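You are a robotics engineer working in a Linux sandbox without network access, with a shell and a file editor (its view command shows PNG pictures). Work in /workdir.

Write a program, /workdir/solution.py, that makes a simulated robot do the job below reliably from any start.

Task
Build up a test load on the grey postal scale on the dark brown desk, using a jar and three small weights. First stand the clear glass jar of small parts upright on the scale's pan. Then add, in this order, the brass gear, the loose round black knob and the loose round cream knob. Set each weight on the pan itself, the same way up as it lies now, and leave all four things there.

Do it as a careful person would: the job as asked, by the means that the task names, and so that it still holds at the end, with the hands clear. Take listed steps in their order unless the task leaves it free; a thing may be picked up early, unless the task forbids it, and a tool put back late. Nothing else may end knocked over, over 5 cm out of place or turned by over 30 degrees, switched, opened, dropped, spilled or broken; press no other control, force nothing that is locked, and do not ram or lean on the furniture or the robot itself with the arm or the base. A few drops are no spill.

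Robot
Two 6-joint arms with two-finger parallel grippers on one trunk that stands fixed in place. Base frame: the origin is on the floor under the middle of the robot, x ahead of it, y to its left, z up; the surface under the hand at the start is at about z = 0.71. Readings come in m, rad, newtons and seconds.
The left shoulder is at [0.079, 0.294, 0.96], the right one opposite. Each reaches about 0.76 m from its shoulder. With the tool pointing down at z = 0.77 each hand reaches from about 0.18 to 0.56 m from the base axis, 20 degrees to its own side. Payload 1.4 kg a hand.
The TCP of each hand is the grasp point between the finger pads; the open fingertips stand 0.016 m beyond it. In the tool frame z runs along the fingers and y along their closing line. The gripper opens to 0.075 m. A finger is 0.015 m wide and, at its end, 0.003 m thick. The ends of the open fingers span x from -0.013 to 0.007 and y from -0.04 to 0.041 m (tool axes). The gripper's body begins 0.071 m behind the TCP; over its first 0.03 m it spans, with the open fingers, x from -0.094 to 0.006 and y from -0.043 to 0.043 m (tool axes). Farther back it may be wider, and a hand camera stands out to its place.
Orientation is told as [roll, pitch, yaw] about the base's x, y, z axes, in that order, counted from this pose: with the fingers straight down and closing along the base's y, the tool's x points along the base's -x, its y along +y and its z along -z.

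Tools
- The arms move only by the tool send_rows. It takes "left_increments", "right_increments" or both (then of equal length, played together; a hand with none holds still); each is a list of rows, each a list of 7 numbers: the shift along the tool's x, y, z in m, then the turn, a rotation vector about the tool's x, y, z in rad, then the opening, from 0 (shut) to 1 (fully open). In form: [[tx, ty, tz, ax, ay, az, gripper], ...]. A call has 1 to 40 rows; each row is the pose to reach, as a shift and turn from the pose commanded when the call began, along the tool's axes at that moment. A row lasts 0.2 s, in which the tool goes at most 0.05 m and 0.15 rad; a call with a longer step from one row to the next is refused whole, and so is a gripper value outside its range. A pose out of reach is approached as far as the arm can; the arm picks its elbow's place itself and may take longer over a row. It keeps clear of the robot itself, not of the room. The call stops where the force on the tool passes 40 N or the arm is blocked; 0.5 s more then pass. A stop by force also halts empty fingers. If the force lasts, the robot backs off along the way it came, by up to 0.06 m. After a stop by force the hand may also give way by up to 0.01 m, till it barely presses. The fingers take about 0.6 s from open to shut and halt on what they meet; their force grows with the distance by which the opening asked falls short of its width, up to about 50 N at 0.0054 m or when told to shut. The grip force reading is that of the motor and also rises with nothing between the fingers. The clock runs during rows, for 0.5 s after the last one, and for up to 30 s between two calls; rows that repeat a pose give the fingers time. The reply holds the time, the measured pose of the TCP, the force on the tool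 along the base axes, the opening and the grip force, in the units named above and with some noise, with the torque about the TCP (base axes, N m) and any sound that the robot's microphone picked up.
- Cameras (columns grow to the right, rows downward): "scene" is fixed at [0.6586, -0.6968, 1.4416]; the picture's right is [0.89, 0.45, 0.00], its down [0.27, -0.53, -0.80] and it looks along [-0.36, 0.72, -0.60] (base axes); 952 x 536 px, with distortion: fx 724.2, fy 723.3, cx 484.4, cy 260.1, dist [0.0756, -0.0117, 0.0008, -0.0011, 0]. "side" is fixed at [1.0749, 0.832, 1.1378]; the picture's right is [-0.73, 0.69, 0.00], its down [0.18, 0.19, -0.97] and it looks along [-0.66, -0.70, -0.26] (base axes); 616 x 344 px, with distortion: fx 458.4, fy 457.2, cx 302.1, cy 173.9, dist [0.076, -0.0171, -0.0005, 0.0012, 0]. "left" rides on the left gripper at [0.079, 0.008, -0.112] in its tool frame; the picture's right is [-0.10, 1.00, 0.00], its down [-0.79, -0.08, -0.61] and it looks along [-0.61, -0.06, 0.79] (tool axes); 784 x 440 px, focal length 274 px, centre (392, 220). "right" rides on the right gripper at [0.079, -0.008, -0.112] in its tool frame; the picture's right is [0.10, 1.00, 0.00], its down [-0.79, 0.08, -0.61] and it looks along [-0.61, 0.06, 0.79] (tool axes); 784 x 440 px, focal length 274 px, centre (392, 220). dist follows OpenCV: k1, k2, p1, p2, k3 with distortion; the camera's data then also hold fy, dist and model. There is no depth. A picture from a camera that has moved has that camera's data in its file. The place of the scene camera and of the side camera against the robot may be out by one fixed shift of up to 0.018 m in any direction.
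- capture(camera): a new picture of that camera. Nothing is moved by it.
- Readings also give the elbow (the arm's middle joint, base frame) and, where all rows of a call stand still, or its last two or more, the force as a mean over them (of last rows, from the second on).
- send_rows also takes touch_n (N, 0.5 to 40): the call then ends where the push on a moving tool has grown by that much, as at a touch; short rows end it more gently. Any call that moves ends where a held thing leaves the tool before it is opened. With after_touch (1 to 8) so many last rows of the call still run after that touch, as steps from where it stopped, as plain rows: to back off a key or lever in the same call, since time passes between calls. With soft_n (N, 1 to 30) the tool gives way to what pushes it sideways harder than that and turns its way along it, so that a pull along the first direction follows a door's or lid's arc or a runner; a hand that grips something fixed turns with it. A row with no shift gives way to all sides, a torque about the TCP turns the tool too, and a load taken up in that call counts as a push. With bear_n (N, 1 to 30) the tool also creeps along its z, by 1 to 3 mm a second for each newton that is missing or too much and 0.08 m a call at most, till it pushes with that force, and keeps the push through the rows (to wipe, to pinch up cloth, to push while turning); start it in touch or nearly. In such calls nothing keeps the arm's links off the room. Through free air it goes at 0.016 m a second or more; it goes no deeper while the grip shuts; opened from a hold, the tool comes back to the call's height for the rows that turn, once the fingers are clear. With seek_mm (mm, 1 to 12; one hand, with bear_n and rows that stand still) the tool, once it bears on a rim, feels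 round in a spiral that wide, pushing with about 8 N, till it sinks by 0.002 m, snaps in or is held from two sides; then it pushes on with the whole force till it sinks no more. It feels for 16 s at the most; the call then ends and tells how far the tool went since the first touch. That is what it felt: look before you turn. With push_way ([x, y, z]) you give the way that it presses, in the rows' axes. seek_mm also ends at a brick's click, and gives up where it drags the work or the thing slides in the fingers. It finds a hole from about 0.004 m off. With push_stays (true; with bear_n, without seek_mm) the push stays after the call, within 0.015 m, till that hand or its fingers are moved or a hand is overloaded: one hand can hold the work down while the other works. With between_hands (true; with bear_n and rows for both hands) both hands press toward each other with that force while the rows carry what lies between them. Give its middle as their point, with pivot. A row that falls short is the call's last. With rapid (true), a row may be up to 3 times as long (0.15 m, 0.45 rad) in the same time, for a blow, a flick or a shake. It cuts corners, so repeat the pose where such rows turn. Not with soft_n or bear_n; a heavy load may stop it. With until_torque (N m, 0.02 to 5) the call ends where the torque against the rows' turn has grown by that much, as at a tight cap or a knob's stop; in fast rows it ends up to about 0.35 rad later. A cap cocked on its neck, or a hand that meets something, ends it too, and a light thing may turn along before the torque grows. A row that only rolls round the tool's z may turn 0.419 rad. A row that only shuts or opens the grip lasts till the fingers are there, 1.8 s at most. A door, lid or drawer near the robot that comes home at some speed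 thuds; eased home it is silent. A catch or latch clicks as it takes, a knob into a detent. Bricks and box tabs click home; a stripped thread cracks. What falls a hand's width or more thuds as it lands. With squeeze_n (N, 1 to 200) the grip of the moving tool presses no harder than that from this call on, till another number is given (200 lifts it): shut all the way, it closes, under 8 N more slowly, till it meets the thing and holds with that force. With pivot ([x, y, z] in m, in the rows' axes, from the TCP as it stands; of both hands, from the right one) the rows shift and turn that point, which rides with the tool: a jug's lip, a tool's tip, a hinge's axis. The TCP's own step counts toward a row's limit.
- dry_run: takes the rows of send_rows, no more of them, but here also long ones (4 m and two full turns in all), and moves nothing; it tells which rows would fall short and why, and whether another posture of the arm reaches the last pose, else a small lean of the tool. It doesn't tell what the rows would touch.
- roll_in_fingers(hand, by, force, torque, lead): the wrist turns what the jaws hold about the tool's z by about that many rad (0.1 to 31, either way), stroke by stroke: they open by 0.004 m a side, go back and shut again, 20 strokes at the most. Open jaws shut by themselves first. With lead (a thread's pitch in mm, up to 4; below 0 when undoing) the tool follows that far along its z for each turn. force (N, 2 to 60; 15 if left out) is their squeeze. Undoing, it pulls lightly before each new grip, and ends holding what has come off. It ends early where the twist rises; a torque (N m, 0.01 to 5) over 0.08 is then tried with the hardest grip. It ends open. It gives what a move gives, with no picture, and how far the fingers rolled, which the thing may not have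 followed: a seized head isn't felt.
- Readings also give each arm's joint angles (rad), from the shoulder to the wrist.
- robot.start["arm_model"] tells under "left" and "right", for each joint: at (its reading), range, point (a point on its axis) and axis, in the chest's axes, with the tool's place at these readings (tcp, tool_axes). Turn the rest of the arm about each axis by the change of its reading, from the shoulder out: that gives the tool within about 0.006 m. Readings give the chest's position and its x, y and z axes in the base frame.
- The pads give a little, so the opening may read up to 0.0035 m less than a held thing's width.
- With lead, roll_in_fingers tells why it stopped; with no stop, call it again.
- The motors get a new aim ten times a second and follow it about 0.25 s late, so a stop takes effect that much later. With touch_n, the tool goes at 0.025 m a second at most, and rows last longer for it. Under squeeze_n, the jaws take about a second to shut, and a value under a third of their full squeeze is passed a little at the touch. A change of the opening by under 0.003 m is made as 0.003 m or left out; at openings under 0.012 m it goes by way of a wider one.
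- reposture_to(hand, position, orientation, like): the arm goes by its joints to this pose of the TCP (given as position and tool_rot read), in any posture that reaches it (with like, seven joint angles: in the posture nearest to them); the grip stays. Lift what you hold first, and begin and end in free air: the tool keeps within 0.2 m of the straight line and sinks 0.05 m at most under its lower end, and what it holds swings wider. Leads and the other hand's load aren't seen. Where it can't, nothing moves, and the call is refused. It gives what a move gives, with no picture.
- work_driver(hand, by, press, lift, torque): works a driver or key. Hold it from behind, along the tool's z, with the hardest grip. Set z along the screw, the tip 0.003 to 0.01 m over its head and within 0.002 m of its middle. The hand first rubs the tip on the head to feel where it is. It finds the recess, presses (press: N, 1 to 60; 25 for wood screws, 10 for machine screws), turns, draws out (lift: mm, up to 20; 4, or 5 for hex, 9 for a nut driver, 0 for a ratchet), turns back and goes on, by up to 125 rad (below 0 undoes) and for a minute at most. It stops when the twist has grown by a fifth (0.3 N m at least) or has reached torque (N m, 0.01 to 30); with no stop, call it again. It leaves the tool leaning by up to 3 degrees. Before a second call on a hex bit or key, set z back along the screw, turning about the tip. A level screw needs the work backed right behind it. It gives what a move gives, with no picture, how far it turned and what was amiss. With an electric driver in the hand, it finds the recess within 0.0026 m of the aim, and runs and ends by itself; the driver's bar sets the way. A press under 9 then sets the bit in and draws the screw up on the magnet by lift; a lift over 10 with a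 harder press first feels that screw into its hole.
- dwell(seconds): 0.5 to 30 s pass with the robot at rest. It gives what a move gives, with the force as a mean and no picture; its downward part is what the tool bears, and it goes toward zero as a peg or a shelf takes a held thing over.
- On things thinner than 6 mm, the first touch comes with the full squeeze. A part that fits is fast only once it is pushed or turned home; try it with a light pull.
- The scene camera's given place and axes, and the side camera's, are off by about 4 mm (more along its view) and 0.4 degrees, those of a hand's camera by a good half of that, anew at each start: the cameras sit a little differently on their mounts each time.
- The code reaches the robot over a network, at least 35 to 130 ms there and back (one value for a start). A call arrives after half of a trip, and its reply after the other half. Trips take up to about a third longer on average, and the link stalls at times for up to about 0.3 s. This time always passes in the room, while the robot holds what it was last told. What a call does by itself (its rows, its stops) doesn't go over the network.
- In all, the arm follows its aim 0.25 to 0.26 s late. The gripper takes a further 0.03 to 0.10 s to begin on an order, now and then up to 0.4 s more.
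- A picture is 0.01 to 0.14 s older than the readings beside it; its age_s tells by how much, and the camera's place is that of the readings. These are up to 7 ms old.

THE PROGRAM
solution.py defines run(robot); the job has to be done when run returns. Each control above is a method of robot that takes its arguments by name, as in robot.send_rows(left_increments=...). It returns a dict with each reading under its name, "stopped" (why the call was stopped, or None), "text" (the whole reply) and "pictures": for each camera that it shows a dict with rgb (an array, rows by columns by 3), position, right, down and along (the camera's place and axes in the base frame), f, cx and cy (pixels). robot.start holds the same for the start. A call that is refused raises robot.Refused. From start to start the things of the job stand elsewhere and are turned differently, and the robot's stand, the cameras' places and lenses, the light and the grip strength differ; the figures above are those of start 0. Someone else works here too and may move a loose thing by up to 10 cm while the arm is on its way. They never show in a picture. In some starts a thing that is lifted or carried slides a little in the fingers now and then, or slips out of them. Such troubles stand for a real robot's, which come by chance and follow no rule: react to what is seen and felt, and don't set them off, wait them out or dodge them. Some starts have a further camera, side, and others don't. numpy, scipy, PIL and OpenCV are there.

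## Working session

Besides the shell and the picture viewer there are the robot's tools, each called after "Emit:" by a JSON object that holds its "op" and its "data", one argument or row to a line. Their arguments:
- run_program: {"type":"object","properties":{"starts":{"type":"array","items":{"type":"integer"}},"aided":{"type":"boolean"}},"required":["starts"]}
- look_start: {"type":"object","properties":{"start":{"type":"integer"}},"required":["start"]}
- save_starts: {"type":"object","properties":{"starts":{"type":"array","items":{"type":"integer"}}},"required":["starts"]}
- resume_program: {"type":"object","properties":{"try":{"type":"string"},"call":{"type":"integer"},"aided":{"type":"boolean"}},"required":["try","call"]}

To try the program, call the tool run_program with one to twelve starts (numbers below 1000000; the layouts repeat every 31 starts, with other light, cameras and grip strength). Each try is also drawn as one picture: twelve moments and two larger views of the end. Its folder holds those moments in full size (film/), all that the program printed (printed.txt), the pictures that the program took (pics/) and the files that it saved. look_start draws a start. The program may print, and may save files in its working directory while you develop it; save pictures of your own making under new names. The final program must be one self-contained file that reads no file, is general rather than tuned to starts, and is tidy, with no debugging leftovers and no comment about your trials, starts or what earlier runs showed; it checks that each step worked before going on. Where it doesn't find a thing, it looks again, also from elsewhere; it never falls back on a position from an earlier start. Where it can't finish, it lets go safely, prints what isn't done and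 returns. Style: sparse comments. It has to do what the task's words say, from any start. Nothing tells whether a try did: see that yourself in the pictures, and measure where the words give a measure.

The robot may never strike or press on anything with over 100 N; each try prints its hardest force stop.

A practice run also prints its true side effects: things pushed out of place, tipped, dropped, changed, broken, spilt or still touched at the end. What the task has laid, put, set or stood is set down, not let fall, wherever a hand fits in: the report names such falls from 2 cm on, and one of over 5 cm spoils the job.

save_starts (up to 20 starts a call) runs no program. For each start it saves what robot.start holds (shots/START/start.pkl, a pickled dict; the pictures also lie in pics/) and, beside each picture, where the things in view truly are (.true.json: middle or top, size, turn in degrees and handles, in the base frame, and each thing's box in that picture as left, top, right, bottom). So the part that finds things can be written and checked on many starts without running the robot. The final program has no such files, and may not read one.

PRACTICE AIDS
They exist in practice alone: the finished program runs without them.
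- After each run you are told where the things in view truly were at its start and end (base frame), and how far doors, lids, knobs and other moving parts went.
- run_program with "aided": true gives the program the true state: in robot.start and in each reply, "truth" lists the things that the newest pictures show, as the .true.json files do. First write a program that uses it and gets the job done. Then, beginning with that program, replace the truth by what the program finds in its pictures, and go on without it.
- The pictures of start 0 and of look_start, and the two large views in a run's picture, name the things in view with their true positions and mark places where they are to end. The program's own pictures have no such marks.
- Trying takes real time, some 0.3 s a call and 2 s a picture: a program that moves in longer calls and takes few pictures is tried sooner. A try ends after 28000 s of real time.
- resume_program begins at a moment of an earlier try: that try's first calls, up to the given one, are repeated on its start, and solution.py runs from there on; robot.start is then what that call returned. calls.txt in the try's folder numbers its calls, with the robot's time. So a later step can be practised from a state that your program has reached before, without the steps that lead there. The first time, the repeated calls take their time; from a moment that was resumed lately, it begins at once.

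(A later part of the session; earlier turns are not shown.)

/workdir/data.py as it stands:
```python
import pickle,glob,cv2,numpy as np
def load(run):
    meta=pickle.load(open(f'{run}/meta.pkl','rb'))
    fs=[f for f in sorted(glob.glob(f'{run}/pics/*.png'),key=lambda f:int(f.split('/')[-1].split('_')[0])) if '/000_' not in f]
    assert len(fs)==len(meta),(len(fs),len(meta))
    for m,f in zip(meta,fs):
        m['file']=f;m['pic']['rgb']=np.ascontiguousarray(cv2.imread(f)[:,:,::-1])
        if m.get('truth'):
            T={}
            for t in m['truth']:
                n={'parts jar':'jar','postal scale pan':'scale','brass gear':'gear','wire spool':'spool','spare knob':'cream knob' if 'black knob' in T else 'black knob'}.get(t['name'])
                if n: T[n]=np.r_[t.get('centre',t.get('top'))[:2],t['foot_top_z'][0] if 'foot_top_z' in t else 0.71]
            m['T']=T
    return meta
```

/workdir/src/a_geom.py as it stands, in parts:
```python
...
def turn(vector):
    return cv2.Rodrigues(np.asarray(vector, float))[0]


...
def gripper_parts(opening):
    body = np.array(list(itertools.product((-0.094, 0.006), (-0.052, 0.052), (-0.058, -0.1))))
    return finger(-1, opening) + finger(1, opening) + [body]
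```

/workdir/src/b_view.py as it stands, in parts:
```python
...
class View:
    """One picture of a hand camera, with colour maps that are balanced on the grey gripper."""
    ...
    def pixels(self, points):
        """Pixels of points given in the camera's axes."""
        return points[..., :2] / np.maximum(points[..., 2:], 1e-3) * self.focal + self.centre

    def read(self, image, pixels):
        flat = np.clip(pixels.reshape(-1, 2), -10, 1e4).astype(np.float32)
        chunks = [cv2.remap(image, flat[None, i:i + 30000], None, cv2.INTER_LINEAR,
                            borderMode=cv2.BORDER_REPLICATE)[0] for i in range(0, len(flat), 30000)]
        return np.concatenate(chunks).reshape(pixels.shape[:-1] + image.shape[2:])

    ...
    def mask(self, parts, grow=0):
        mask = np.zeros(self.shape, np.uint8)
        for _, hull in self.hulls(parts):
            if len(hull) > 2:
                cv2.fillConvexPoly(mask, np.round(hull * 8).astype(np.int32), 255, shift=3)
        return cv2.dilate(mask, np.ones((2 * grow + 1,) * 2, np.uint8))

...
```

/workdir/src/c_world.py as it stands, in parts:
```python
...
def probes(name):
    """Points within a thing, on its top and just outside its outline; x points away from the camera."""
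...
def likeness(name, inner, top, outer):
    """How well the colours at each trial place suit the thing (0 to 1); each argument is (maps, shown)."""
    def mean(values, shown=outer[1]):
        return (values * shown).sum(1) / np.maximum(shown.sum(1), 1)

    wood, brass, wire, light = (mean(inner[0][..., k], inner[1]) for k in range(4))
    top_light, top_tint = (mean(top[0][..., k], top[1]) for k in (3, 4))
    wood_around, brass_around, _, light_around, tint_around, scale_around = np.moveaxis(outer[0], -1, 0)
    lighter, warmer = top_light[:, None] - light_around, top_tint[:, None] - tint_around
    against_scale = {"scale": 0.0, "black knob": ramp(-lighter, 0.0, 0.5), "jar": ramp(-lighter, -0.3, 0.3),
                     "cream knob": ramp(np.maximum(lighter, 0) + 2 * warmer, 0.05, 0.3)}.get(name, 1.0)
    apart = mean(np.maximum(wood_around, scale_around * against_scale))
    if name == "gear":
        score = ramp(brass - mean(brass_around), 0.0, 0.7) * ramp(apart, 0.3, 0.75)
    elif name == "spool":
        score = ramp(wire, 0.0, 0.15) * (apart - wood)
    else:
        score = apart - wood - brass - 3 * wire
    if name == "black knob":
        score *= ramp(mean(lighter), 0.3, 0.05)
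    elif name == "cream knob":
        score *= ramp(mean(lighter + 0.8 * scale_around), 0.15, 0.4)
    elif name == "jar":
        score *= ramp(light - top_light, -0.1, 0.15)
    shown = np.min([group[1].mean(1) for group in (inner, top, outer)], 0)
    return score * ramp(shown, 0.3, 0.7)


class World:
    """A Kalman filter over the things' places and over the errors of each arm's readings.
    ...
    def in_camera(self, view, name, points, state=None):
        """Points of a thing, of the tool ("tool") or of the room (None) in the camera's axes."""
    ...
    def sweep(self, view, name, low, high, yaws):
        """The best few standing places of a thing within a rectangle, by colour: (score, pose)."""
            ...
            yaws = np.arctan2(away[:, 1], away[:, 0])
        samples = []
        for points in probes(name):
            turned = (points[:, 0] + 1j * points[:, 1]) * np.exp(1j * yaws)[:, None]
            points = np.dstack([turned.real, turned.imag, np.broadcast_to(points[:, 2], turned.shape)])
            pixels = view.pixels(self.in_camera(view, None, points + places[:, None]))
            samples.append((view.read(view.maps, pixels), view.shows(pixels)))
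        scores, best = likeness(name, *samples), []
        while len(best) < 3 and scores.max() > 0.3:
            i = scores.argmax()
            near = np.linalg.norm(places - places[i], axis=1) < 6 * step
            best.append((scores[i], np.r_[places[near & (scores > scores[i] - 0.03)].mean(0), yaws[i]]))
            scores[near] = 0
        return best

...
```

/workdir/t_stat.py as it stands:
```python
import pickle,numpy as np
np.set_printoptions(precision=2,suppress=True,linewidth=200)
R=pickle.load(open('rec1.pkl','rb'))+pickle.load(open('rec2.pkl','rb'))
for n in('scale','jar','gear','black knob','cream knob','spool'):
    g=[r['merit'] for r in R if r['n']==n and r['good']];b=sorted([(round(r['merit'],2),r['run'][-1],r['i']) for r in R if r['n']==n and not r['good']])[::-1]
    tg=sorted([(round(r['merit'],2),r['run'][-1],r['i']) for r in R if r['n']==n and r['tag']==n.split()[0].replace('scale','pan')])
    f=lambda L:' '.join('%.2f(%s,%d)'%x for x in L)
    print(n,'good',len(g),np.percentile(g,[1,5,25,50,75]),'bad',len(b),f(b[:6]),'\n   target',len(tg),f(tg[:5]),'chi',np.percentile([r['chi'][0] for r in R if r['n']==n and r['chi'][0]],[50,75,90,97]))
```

View /workdir/v/a.jpg

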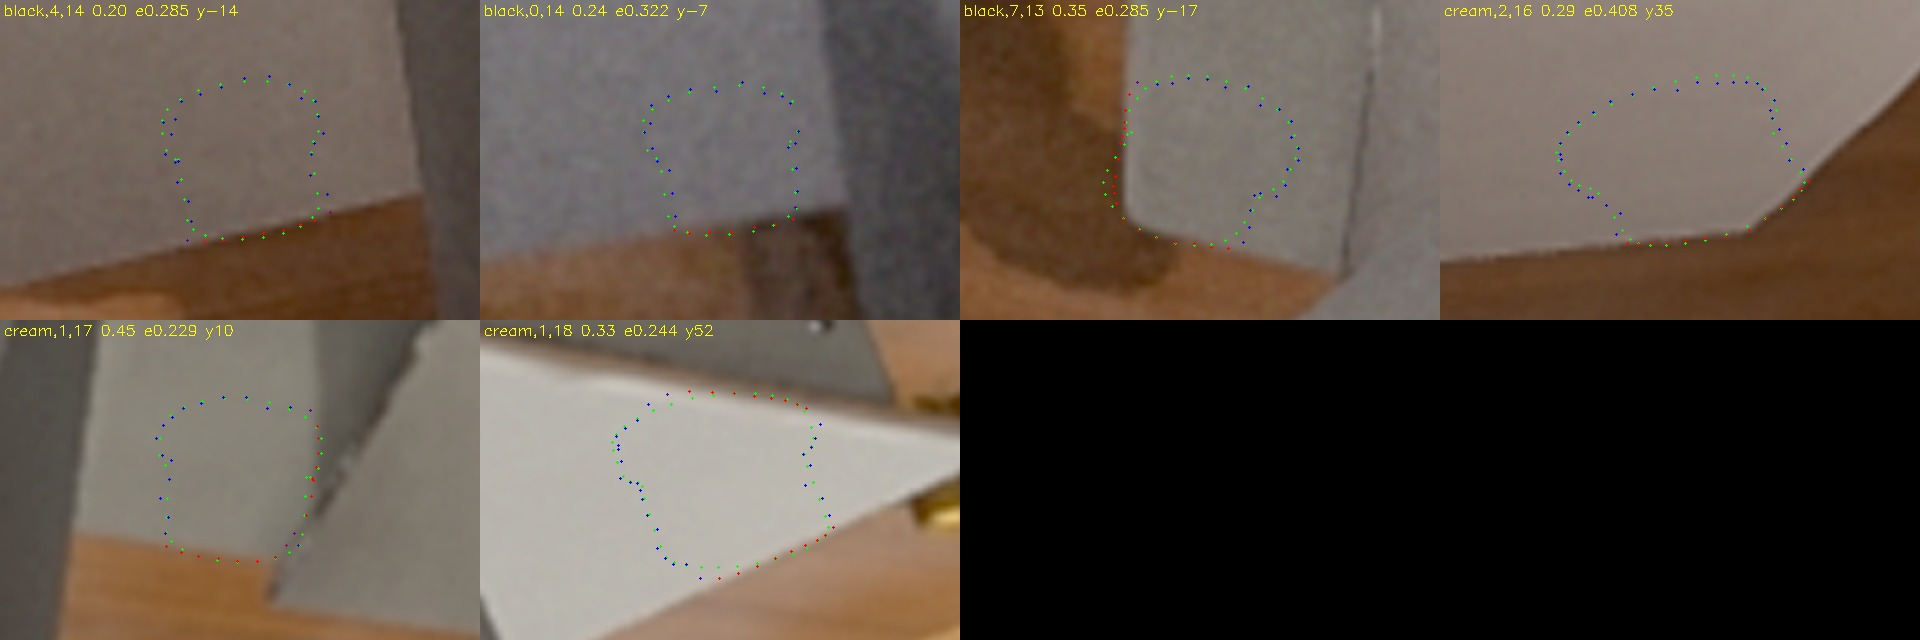

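View /workdir/start0/pics/000_scene.png

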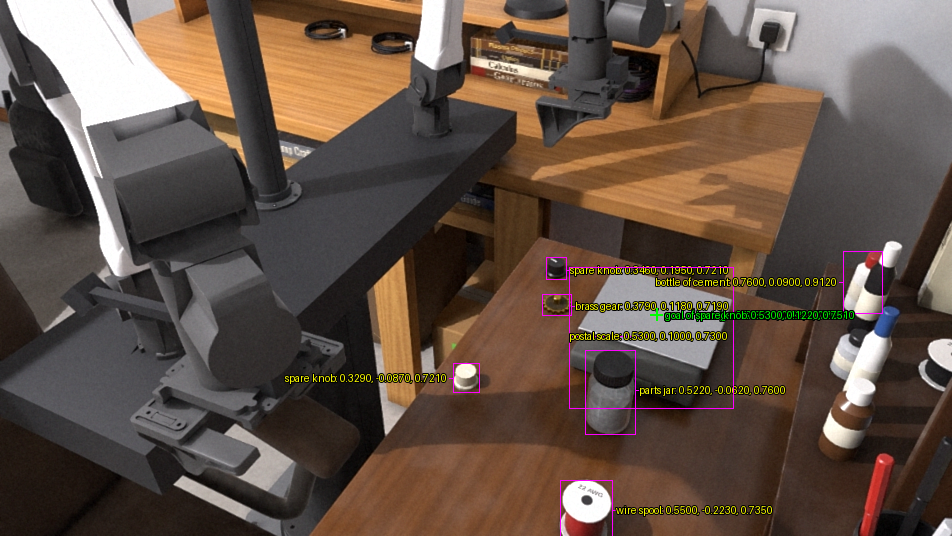

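```bash
cd /workdir && export OMP_NUM_THREADS=1 && cat > t_dbg.py <<'EOF'
exec(''.join(open(f'src/{f}.py').read() for f in('a_geom','b_view','c_world')))
import pickle,sys
from data import load
np.set_printoptions(precision=2,suppress=True,linewidth=200)
R=pickle.load(open('rec1.pkl','rb'))+pickle.load(open('rec2.pkl','rb'))
ims=[]
for a in sys.argv[1:]:
    W=World()
    n,s,i=a.split(',');r=[r for r in R if r['n'].startswith(n) and r['run'].endswith('start'+s) and r['i']==int(i)][0]
    m=load(r['run'])[r['i']];v=View(m['side'],m['pic'],m['p'],m['R'],m['w']);n=r['n']
    W.state=r['state'];W.sightings['scale']=1
    v.hidden = v.mask([W.in_camera(v, "tool", part) for part in gripper_parts(v.opening)], 3)
    v.maps[...,5]=v.mask([W.in_camera(v,'scale',p) for p in PARTS['scale']],2)/255
    im=m['pic']['rgb'][:,:,::-1].copy()
    cv2.drawContours(im,cv2.findContours((v.maps[...,5]>0).astype(np.uint8),0,1)[0],-1,(255,0,0),1)
    for sc,pose in W.sweep(v,n,(0.15,-0.75),(0.75,0.4),None):
        print(a,sc,pose)
        for pts,col in zip(probes(n),((0,255,0),(0,255,255),(0,0,255))):
            for u in v.pixels(W.in_camera(v,None,pts@turn(UP*pose[3]).T+pose[:3])): cv2.circle(im,tuple(u.round().astype(int)),1,col,-1)
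    ims.append(im)
cv2.imwrite('v/a.jpg',np.vstack([np.hstack(ims[i:i+2]) for i in range(0,len(ims),2)]))
EOF
python3 t_dbg.py black,4,14 black,7,13 cream,2,16 cream,1,18
```

```text
black,4,14 0.900262999534607 [ 0.67 -0.    0.71 -0.26]
black,4,14 0.8727980085781643 [ 0.57  0.02  0.75 -0.27]
black,4,14 0.8518409831183299 [ 0.67 -0.02  0.71 -0.3 ]
black,7,13 0.8914594336150913 [ 0.58 -0.29  0.71 -0.31]
black,7,13 0.8575950592756271 [ 0.5  -0.08  0.71  0.35]
black,7,13 0.8300772756338118 [ 0.46 -0.1   0.75  0.34]
cream,2,16 0.9949293643236161 [ 0.58 -0.26  0.75  0.48]
cream,2,16 0.9941697299480439 [ 0.57 -0.2   0.75  0.63]
cream,2,16 0.9917357504367829 [ 0.65 -0.15  0.71  0.63]
cream,1,18 0.946403671641435 [0.48 0.09 0.71 0.78]
cream,1,18 0.9382600223316866 [0.38 0.01 0.75 0.82]
cream,1,18 0.9382556530833245 [0.45 0.09 0.71 0.86]
```

View /workdir/v/a.jpg

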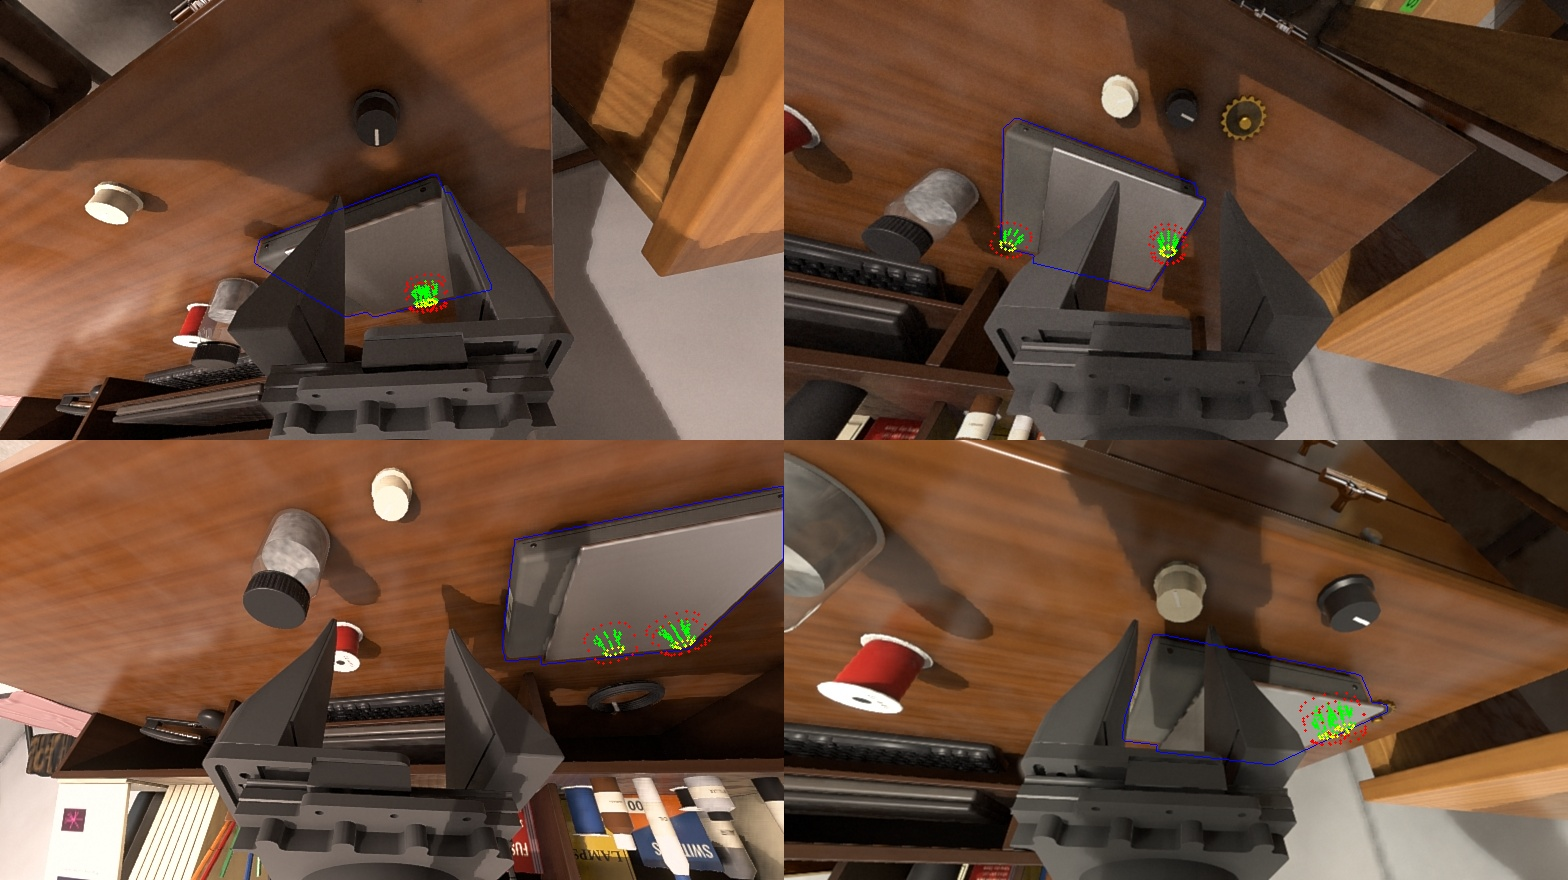

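```bash
cd /workdir && export OMP_NUM_THREADS=1 && python3 - <<'EOF'
s=open('src/c_world.py').read()
s=s.replace("""    top_light, top_tint = (mean(top[0][..., k], top[1]) for k in (3, 4))
""","""    wood = np.maximum(wood, mean(top[0][..., 0], top[1]))
    top_light, top_tint = (mean(top[0][..., k], top[1] & (top[0][..., 0] < 0.1)) for k in (3, 4))
""")
s=s.replace("while len(best) < 3 and","while len(best) < (3 if name == \"scale\" else 5) and")
open('src/c_world.py','w').write(s)
EOF
(python3 t_det.py rec1.pkl runs/004_start[0-4] >/dev/null & python3 t_det.py rec2.pkl runs/004_start[5-9]; wait) && python3 t_stat.py
```

```text
runs/004_start5 1.0s/pic {'scale': [-0.003, -0.003], 'jar': [-0.005, -0.001], 'gear': [-0.002, -0.004], 'black knob': [-0.002, -0.002], 'cream knob': [-0.003, -0.003], 'spool': [-0.005, -0.002]}
runs/004_start6 0.9s/pic {'scale': [-0.001, -0.004], 'jar': [-0.001, -0.005], 'gear': [-0.001, -0.005], 'black knob': [-0.001, -0.005], 'cream knob': [-0.001, -0.006], 'spool': [-0.001, -0.005]}
runs/004_start7 1.3s/pic {'scale': [-0.0, -0.005], 'jar': [-0.004, -0.005], 'gear': [0.002, -0.002], 'black knob': [0.0, -0.003], 'cream knob': [-0.001, -0.003], 'spool': [-0.006, -0.006]}
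runs/004_start8 0.6s/pic {'scale': [0.002, -0.01], 'jar': [-0.001, -0.01], 'gear': [0.003, -0.009], 'black knob': [0.003, -0.009], 'cream knob': [0.002, -0.01], 'spool': [-0.249, -0.334]}
runs/004_start9 0.7s/pic {'scale': [0.002, -0.01], 'jar': [-0.002, -0.008], 'gear': [0.003, -0.008], 'black knob': [0.002, -0.008], 'cream knob': [0.002, -0.009], 'spool': [-0.003, -0.01]}
scale good 145 [0.36 0.47 0.66 0.77 0.85] bad 42 0.70(3,7) 0.56(6,7) 0.51(2,10) 0.51(1,8) 0.48(2,11) 0.48(1,12) 
   target 30 0.42(3,9) 0.45(5,9) 0.51(1,8) 0.56(6,7) 0.61(8,9) chi [ 0.41  1.57  4.26 10.63]
jar good 92 [0.33 0.49 0.74 0.89 0.94] bad 86 0.44(3,17) 0.40(3,18) 0.39(3,13) 0.38(2,10) 0.35(5,16) 0.35(3,12) 
   target 30 0.69(0,4) 0.81(2,6) 0.81(3,4) 0.82(3,5) 0.82(5,4) chi [ 0.62  1.5   3.33 18.7 ]
gear good 133 [0.35 0.48 0.9  0.97 0.98] bad 36 0.58(5,0) 0.55(4,14) 0.54(5,8) 0.51(7,8) 0.50(9,9) 0.49(9,8) 
   target 30 0.79(2,12) 0.90(2,11) 0.91(7,12) 0.92(7,11) 0.92(9,12) chi [0.6  1.21 2.46 5.78]
black knob good 110 [0.54 0.67 0.81 0.88 0.93] bad 80 0.54(7,6) 0.53(0,18) 0.49(7,4) 0.47(2,18) 0.46(0,0) 0.45(3,6) 
   target 30 0.67(8,15) 0.68(6,15) 0.77(3,14) 0.80(4,15) 0.81(0,15) chi [0.44 0.97 2.04 5.7 ]
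cream knob good 115 [0.6  0.81 0.94 0.98 0.99] bad 75 0.62(4,12) 0.56(6,12) 0.55(2,14) 0.54(4,9) 0.54(2,13) 0.51(5,11) 
   target 30 0.90(1,18) 0.91(1,17) 0.93(6,18) 0.97(2,16) 0.98(0,18) chi [0.31 0.79 1.29 2.58]
spool good 75 [0.2  0.35 0.79 0.89 0.94] bad 20 0.94(8,16) 0.92(4,6) 0.90(7,6) 0.88(4,5) 0.84(3,6) 0.74(5,5) 
   target 0  chi [0.25 0.58 1.01 2.53]
```

```bash
cd /workdir && export OMP_NUM_THREADS=1 && python3 - <<'EOF'
import json,numpy as np,pickle
for s in range(20):
    th=json.load(open(f'shots/{s}/pics/000_left.true.json'))['things']
    o=[]
    for t in th[:5]:
        c=np.array(t.get('centre',t.get('top')))[:2]
        o.append('%s %.2f,%5.2f L%.2f R%.2f'%(t['name'][-4:],*c,np.linalg.norm(c-[.06,.3]),np.linalg.norm(c-[.06,-.3])))
    print('%2d'%s,' |'.join(o))
d=pickle.load(open('shots/0/start.pkl','rb'));print(d['arm_model']['left'])
EOF
cat > solution.py <<'EOF'
import numpy as np
from scipy.spatial.transform import Rotation as Rot
DOWN=np.diag([-1.,1,-1])
def rv(v): return Rot.from_rotvec(v).as_matrix()
def orient(yaw,tilt): return rv([0,0,yaw])@rv([0,-tilt,0])@DOWN
def run(robot):
    p=np.array(robot.start['left_position']);R=Rot.from_euler('xyz',robot.start['left_tool_rot']).as_matrix()@DOWN
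    f=open('log.txt','w')
    for x,y in((0.24,0.2),(0.3,0.2),(0.24,0),(0.3,0),(0.26,-0.15)):
        for z in(0.73,0.82):
            for tilt in(0.4,0.7):
              for dy in(0,0.5):
                yaw=np.arctan2(y-0.3,x-0.06)+dy
                row=[*map(float,R.T@(np.array([x,y,z])-p)),*map(float,Rot.from_matrix(R.T@orient(yaw,tilt)).as_rotvec()),1.0]
                o=robot.dry_run(left_increments=[row])
                print(x,y,z,tilt,dy,{k:v for k,v in o.items() if k!='pictures'},file=f)
    f.close()
EOF
```

```text
 0  jar 0.52,-0.06 L0.59 R0.52 | pan 0.53, 0.12 L0.50 R0.63 |gear 0.38, 0.12 L0.37 R0.53 |knob 0.35, 0.20 L0.30 R0.57 |knob 0.33,-0.09 L0.47 R0.34
 1  jar 0.34,-0.27 L0.63 R0.28 | pan 0.46,-0.01 L0.51 R0.49 |gear 0.43, 0.13 L0.41 R0.57 |knob 0.30,-0.03 L0.41 R0.37 |knob 0.33,-0.13 L0.51 R0.32
 2  jar 0.39,-0.56 L0.92 R0.42 | pan 0.53,-0.23 L0.71 R0.47 |gear 0.40,-0.01 L0.46 R0.45 |knob 0.38,-0.12 L0.53 R0.36 |knob 0.38,-0.46 L0.82 R0.35
 3  jar 0.47,-0.21 L0.65 R0.41 | pan 0.48,-0.02 L0.53 R0.51 |gear 0.43, 0.13 L0.41 R0.57 |knob 0.29, 0.08 L0.32 R0.44 |knob 0.34,-0.00 L0.41 R0.40
 4  jar 0.55,-0.18 L0.69 R0.50 | pan 0.53, 0.01 L0.55 R0.56 |gear 0.30, 0.12 L0.30 R0.49 |knob 0.38, 0.06 L0.39 R0.48 |knob 0.34,-0.18 L0.56 R0.31
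 5  jar 0.56,-0.38 L0.84 R0.50 | pan 0.53,-0.12 L0.63 R0.50 |gear 0.30, 0.12 L0.30 R0.48 |knob 0.38,-0.17 L0.57 R0.34 |knob 0.33,-0.28 L0.64 R0.27
 6  jar 0.40,-0.29 L0.68 R0.34 | pan 0.53,-0.03 L0.57 R0.54 |gear 0.53, 0.11 L0.51 R0.62 |knob 0.38,-0.01 L0.44 R0.43 |knob 0.30,-0.19 L0.55 R0.26
 7  jar 0.52,-0.35 L0.80 R0.46 | pan 0.48,-0.16 L0.62 R0.44 |gear 0.30,-0.08 L0.45 R0.33 |knob 0.32,-0.14 L0.51 R0.31 |knob 0.33,-0.20 L0.57 R0.29
 8  jar 0.42,-0.32 L0.72 R0.36 | pan 0.58,-0.07 L0.64 R0.57 |gear 0.37, 0.10 L0.37 R0.50 |knob 0.38, 0.03 L0.42 R0.46 |knob 0.44,-0.11 L0.56 R0.43
 9  jar 0.35,-0.34 L0.70 R0.29 | pan 0.53,-0.08 L0.60 R0.52 |gear 0.37, 0.01 L0.42 R0.44 |knob 0.32,-0.06 L0.44 R0.35 |knob 0.40,-0.07 L0.50 R0.41
10  jar 0.50,-0.21 L0.68 R0.45 | pan 0.44,-0.01 L0.50 R0.48 |gear 0.43, 0.15 L0.40 R0.58 |knob 0.29,-0.06 L0.43 R0.34 |knob 0.25,-0.22 L0.56 R0.21
11  jar 0.39,-0.22 L0.62 R0.33 | pan 0.51,-0.01 L0.55 R0.53 |gear 0.35, 0.16 L0.32 R0.55 |knob 0.33,-0.02 L0.42 R0.39 |knob 0.30,-0.25 L0.60 R0.24
12  jar 0.42,-0.26 L0.67 R0.36 | pan 0.53, 0.08 L0.52 R0.61 |gear 0.37, 0.20 L0.33 R0.59 |knob 0.39, 0.06 L0.41 R0.49 |knob 0.43,-0.15 L0.58 R0.39
13  jar 0.45,-0.42 L0.82 R0.41 | pan 0.53,-0.17 L0.66 R0.49 |gear 0.32,-0.06 L0.44 R0.36 |knob 0.39,-0.11 L0.53 R0.38 |knob 0.32,-0.29 L0.64 R0.26
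14  jar 0.43,-0.25 L0.66 R0.37 | pan 0.53, 0.02 L0.55 R0.57 |gear 0.49, 0.19 L0.45 R0.65 |knob 0.32, 0.06 L0.35 R0.45 |knob 0.31,-0.08 L0.46 R0.33
15  jar 0.48,-0.49 L0.89 R0.46 | pan 0.53,-0.18 L0.67 R0.48 |gear 0.47, 0.01 L0.50 R0.52 |knob 0.38,-0.12 L0.53 R0.37 |knob 0.39,-0.21 L0.61 R0.35
16  jar 0.42,-0.21 L0.63 R0.38 | pan 0.47, 0.04 L0.48 R0.53 |gear 0.31, 0.14 L0.29 R0.51 |knob 0.32, 0.07 L0.35 R0.46 |knob 0.33,-0.03 L0.42 R0.38
17  jar 0.44,-0.27 L0.68 R0.39 | pan 0.53, 0.01 L0.55 R0.57 |gear 0.39, 0.09 L0.39 R0.51 |knob 0.39,-0.02 L0.46 R0.44 |knob 0.33,-0.07 L0.46 R0.35
18  jar 0.45,-0.44 L0.84 R0.42 | pan 0.53,-0.13 L0.63 R0.50 |gear 0.47, 0.01 L0.50 R0.51 |knob 0.38, 0.03 L0.42 R0.46 |knob 0.30,-0.18 L0.53 R0.27
19  jar 0.43,-0.24 L0.65 R0.37 | pan 0.48, 0.06 L0.49 R0.55 |gear 0.29, 0.16 L0.27 R0.52 |knob 0.30,-0.02 L0.40 R0.37 |knob 0.26,-0.08 L0.43 R0.30
{'at': [0.28344, 0.23632, 0.0, 1.61373, 1.30673, 1.5776, 0.28205], 'range': [[-2.58309, 3.01942], [-1.53589, 2.05949], [0.0, 0.0], [0.03491, 3.05433], [-1.53589, 1.53589], [0.03491, 3.10669], [-2.05949, 2.05949]], 'point': [[0.06, 0.3, -0.0409], [0.0792, 0.2944, 0.0], [0.0792, 0.2944, 0.0], [0.1385, 0.2771, 0.2567], [0.3805, 0.2066, 0.2468], [0.4174, 0.1959, 0.1722], [0.379, 0.2073, 0.1375]], 'axis': [[0.0, 0.0, -1.0], [0.2797, 0.9601, 0.0], [0.0, 0.0, 0.0], [0.2797, 0.9601, 0.0], [0.2797, 0.9601, 0.0], [0.96, -0.2796, -0.0152], [0.0127, -0.0108, 0.9999]], 'slides': [False, False, False, False, False, False, False], 'tcp': [0.3333, 0.2088, 0.0071], 'tool_axes': [[-0.9999, 0.0014, 0.0127], [0.0016, 0.9999, 0.0107], [-0.0127, 0.0108, -0.9999]]}
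```

Emit:
{"op": "run_program", "data": {
  "starts": [0]
}}

```text
start 0: the program ran to its end; ended at 6 s after 40 calls; force stops 0; side effects: none; picture: runs/005_start0/film.png
truly, at the start (base frame, m): parts jar middle [0.522, -0.062, 0.76], turned 162.0 degrees; postal scale pan top [0.53, 0.122, 0.751], turned 0.0 degrees; brass gear middle [0.379, 0.118, 0.719], turned 26.0 degrees; spare knob middle [0.346, 0.195, 0.721], turned 71.0 degrees; spare knob middle [0.329, -0.087, 0.721], turned -105.0 degrees; postal scale middle [0.53, 0.1, 0.73], turned 0.0 degrees; desk left writing slide middle [0.534, 0.05, 0.661], slid to 0.0 (shut 0.0, open 0.3); wire spool middle [0.55, -0.223, 0.735], turned 0.0 degrees; bottle of cement middle [0.76, 0.09, 0.912], turned -90.0 degrees
truly, at the end (base frame, m): parts jar middle [0.522, -0.062, 0.76], turned 162.0 degrees; postal scale pan top [0.53, 0.122, 0.751], turned 0.0 degrees; brass gear middle [0.379, 0.118, 0.719], turned 26.0 degrees; spare knob middle [0.346, 0.195, 0.721], turned 71.0 degrees; spare knob middle [0.329, -0.087, 0.721], turned -105.0 degrees; postal scale middle [0.53, 0.1, 0.73], turned 0.0 degrees; desk left writing slide middle [0.534, 0.05, 0.661], slid to 0.0 (shut 0.0, open 0.3); wire spool middle [0.55, -0.223, 0.735], turned 0.0 degrees; bottle of cement middle [0.76, 0.09, 0.912], turned -90.0 degrees
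truly, parts that move: desk left writing slide slides from 0 (shut) to 300 (open) mm: 0 at the start, 0 to 0 on the way, 0 at the end
```

```bash
cd /workdir && cut -c1-330 runs/005_start0/log.txt | sed "s/'stopped': None, //" | awk 'NR<3 || !/reach all|would be reached|All rows/' | head -50; rm solution.py
```

```text
0.24 0.2 0.73 0.4 0 {'text': "left hand would fall short: row 1 (row 1: the arm would meet the robot's body; short by 0.062 m and 0.157 rad; no clear posture reaches the last pose from here; it does with the tool turned by [-0.122, 0.489, -0.14] rad about the base axes)", 'left hand would fall short': "row 1 (ro
0.24 0.2 0.73 0.4 0.5 {'text': "left hand would fall short: row 1 (row 1: the arm would meet the robot's body; short by 0.062 m and 0.105 rad; no clear posture reaches the last pose from here)", 'left hand would fall short': "row 1 (row 1: the arm would meet the robot's body; short by 0.062 m and 0.105 rad; no c
0.24 0.2 0.73 0.7 0 {'text': "left hand would fall short: row 1 (row 1: the arm would meet the robot's body; short by 0.085 m and 0.279 rad; no clear posture reaches the last pose from here; it does with the tool turned by [-0.349, 0.192, -0.332] rad about the base axes)", 'left hand would fall short': "row 1 (r
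0.24 0.2 0.73 0.7 0.5 {'text': "left hand would fall short: row 1 (row 1: the arm would meet the robot's body; short by 0.085 m and 0.227 rad; no clear posture reaches the last pose from here)", 'left hand would fall short': "row 1 (row 1: the arm would meet the robot's body; short by 0.085 m and 0.227 rad; no c
0.24 0.2 0.82 0.4 0 {'text': 'every row is in reach', 'every row is in reach': ''}
0.24 0.2 0.82 0.4 0.5 {'text': 'every row is in reach', 'every row is in reach': ''}
0.24 0.2 0.82 0.7 0 {'text': "left hand would fall short: row 1 (row 1: the arm would meet the robot's body; short by 0.013 m and 0.07 rad; no clear posture reaches the last pose from here; it does with the tool turned by [-0.035, 0.227, -0.122] rad about the base axes)", 'left hand would fall short': "row 1 (ro
0.24 0.2 0.82 0.7 0.5 {'text': "left hand would fall short: row 1 (row 1: the arm would meet the robot's body; short by 0.022 m and 0.087 rad; no clear posture reaches the last pose from here; it does with the tool turned by [0.0, 0.262, 0.0] rad about the base axes)", 'left hand would fall short': "row 1 (row 1
0.3 0.2 0.73 0.4 0 {'text': 'every row is in reach', 'every row is in reach': ''}
0.3 0.2 0.73 0.4 0.5 {'text': "left hand would fall short: row 1 (row 1: the arm would meet the robot's body; short by 0.028 m and 0.052 rad; no clear posture reaches the last pose from here; it does with the tool turned by [-0.192, 0.175, -0.07] rad about the base axes)", 'left hand would fall short': "row 1 (r
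0.3 0.2 0.73 0.7 0 {'text': "left hand would fall short: row 1 (row 1: the arm would meet the robot's body; short by 0.061 m and 0.209 rad; another posture of the arm reaches the last pose)", 'left hand would fall short': "row 1 (row 1: the arm would meet the robot's body; short by 0.061 m and 0.209 rad; another
0.3 0.2 0.73 0.7 0.5 {'text': "left hand would fall short: row 1 (row 1: the arm would meet the robot's body; short by 0.071 m and 0.209 rad; another posture of the arm reaches the last pose)", 'left hand would fall short': "row 1 (row 1: the arm would meet the robot's body; short by 0.071 m and 0.209 rad; anoth
0.3 0.2 0.82 0.4 0 {'text': 'every row is in reach', 'every row is in reach': ''}
0.3 0.2 0.82 0.4 0.5 {'text': 'every row is in reach', 'every row is in reach': ''}
0.3 0.2 0.82 0.7 0 {'text': "left hand would fall short: row 1 (row 1: the arm would meet the robot's body; short by 0.009 m and 0.052 rad; no clear posture reaches the last pose from here; it does with the tool turned by [-0.192, 0.07, -0.175] rad about the base axes)", 'left hand would fall short': "row 1 (row
0.3 0.2 0.82 0.7 0.5 {'text': "left hand would fall short: row 1 (row 1: the arm would meet the robot's body; short by 0.011 m and 0.052 rad; no clear posture reaches the last pose from here; it does with the tool turned by [-0.157, 0.175, -0.122] rad about the base axes)", 'left hand would fall short': "row 1 (
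0.24 0 0.73 0.4 0 {'text': 'every row is in reach', 'every row is in reach': ''}
0.24 0 0.73 0.4 0.5 {'text': "left hand would fall short: row 1 (row 1: the arm would meet the robot's body; short by 0.08 m and 0.157 rad; no clear posture reaches the last pose from here; it does with the tool turned by [-0.105, 0.489, -0.14] rad about the base axes)", 'left hand would fall short': "row 1 (row
0.24 0 0.73 0.7 0 {'text': "left hand would fall short: row 1 (row 1: the arm would meet the robot's body; short by 0.101 m and 0.384 rad; another posture of the arm reaches the last pose)", 'left hand would fall short': "row 1 (row 1: the arm would meet the robot's body; short by 0.101 m and 0.384 rad; another 
0.24 0 0.73 0.7 0.5 {'text': "left hand would fall short: row 1 (row 1: the arm would meet the robot's body; short by 0.108 m and 0.279 rad; no clear posture reaches the last pose from here; it does with the tool turned by [-0.349, 0.209, -0.332] rad about the base axes)", 'left hand would fall short': "row 1 (r
0.24 0 0.82 0.4 0 {'text': 'every row is in reach', 'every row is in reach': ''}
0.24 0 0.82 0.4 0.5 {'text': 'every row is in reach', 'every row is in reach': ''}
0.24 0 0.82 0.7 0 {'text': "left hand would fall short: row 1 (row 1: the arm would meet the robot's body; short by 0.015 m and 0.07 rad; no clear posture reaches the last pose from here; it does with the tool turned by [-0.105, 0.175, -0.175] rad about the base axes)", 'left hand would fall short': "row 1 (row 
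0.24 0 0.82 0.7 0.5 {'text': "left hand would fall short: row 1 (row 1: the arm would meet the robot's body; short by 0.021 m and 0.07 rad; no clear posture reaches the last pose from here; it does with the tool turned by [-0.035, 0.227, -0.122] rad about the base axes)", 'left hand would fall short': "row 1 (ro
0.3 0 0.73 0.4 0 {'text': 'every row is in reach', 'every row is in reach': ''}
0.3 0 0.73 0.4 0.5 {'text': 'every row is in reach', 'every row is in reach': ''}
0.3 0 0.73 0.7 0 {'text': 'every row is in reach', 'every row is in reach': ''}
0.3 0 0.73 0.7 0.5 {'text': "left hand would fall short: row 1 (row 1: the arm would meet the robot's body; short by 0.09 m and 0.227 rad; another posture of the arm reaches the last pose)", 'left hand would fall short': "row 1 (row 1: the arm would meet the robot's body; short by 0.09 m and 0.227 rad; another p
0.3 0 0.82 0.4 0 {'text': 'every row is in reach', 'every row is in reach': ''}
0.3 0 0.82 0.4 0.5 {'text': 'every row is in reach', 'every row is in reach': ''}
0.3 0 0.82 0.7 0 {'text': 'every row is in reach', 'every row is in reach': ''}
0.3 0 0.82 0.7 0.5 {'text': "left hand would fall short: row 1 (row 1: the arm would meet the robot's body; short by 0.016 m and 0.052 rad; no clear posture reaches the last pose from here; it does with the tool turned by [-0.192, 0.07, -0.175] rad about the base axes)", 'left hand would fall short': "row 1 (row
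0.26 -0.15 0.73 0.4 0 {'text': 'every row is in reach', 'every row is in reach': ''}
0.26 -0.15 0.73 0.4 0.5 {'text': "left hand would fall short: row 1 (row 1: the arm would meet the robot's body; short by 0.092 m and 0.157 rad; no clear posture reaches the last pose from here; it does with the tool turned by [-0.192, 0.14, -0.105] rad about the base axes)", 'left hand would fall short': "row 1
0.26 -0.15 0.73 0.7 0 {'text': 'every row is in reach', 'every row is in reach': ''}
0.26 -0.15 0.73 0.7 0.5 {'text': "left hand would fall short: row 1 (row 1: the arm would meet the robot's body; short by 0.138 m and 0.297 rad; another posture of the arm reaches the last pose)", 'left hand would fall short': "row 1 (row 1: the arm would meet the robot's body; short by 0.138 m and 0.297 rad; an
0.26 -0.15 0.82 0.4 0 {'text': 'every row is in reach', 'every row is in reach': ''}
0.26 -0.15 0.82 0.4 0.5 {'text': 'every row is in reach', 'every row is in reach': ''}
0.26 -0.15 0.82 0.7 0 {'text': 'every row is in reach', 'every row is in reach': ''}
0.26 -0.15 0.82 0.7 0.5 {'text': "left hand would fall short: row 1 (row 1: the arm would meet the robot's body; short by 0.029 m and 0.07 rad; no clear posture reaches the last pose from here; it does with the tool turned by [0.0, 0.227, -0.122] rad about the base axes)", 'left hand would fall short': "row 1 (r
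```

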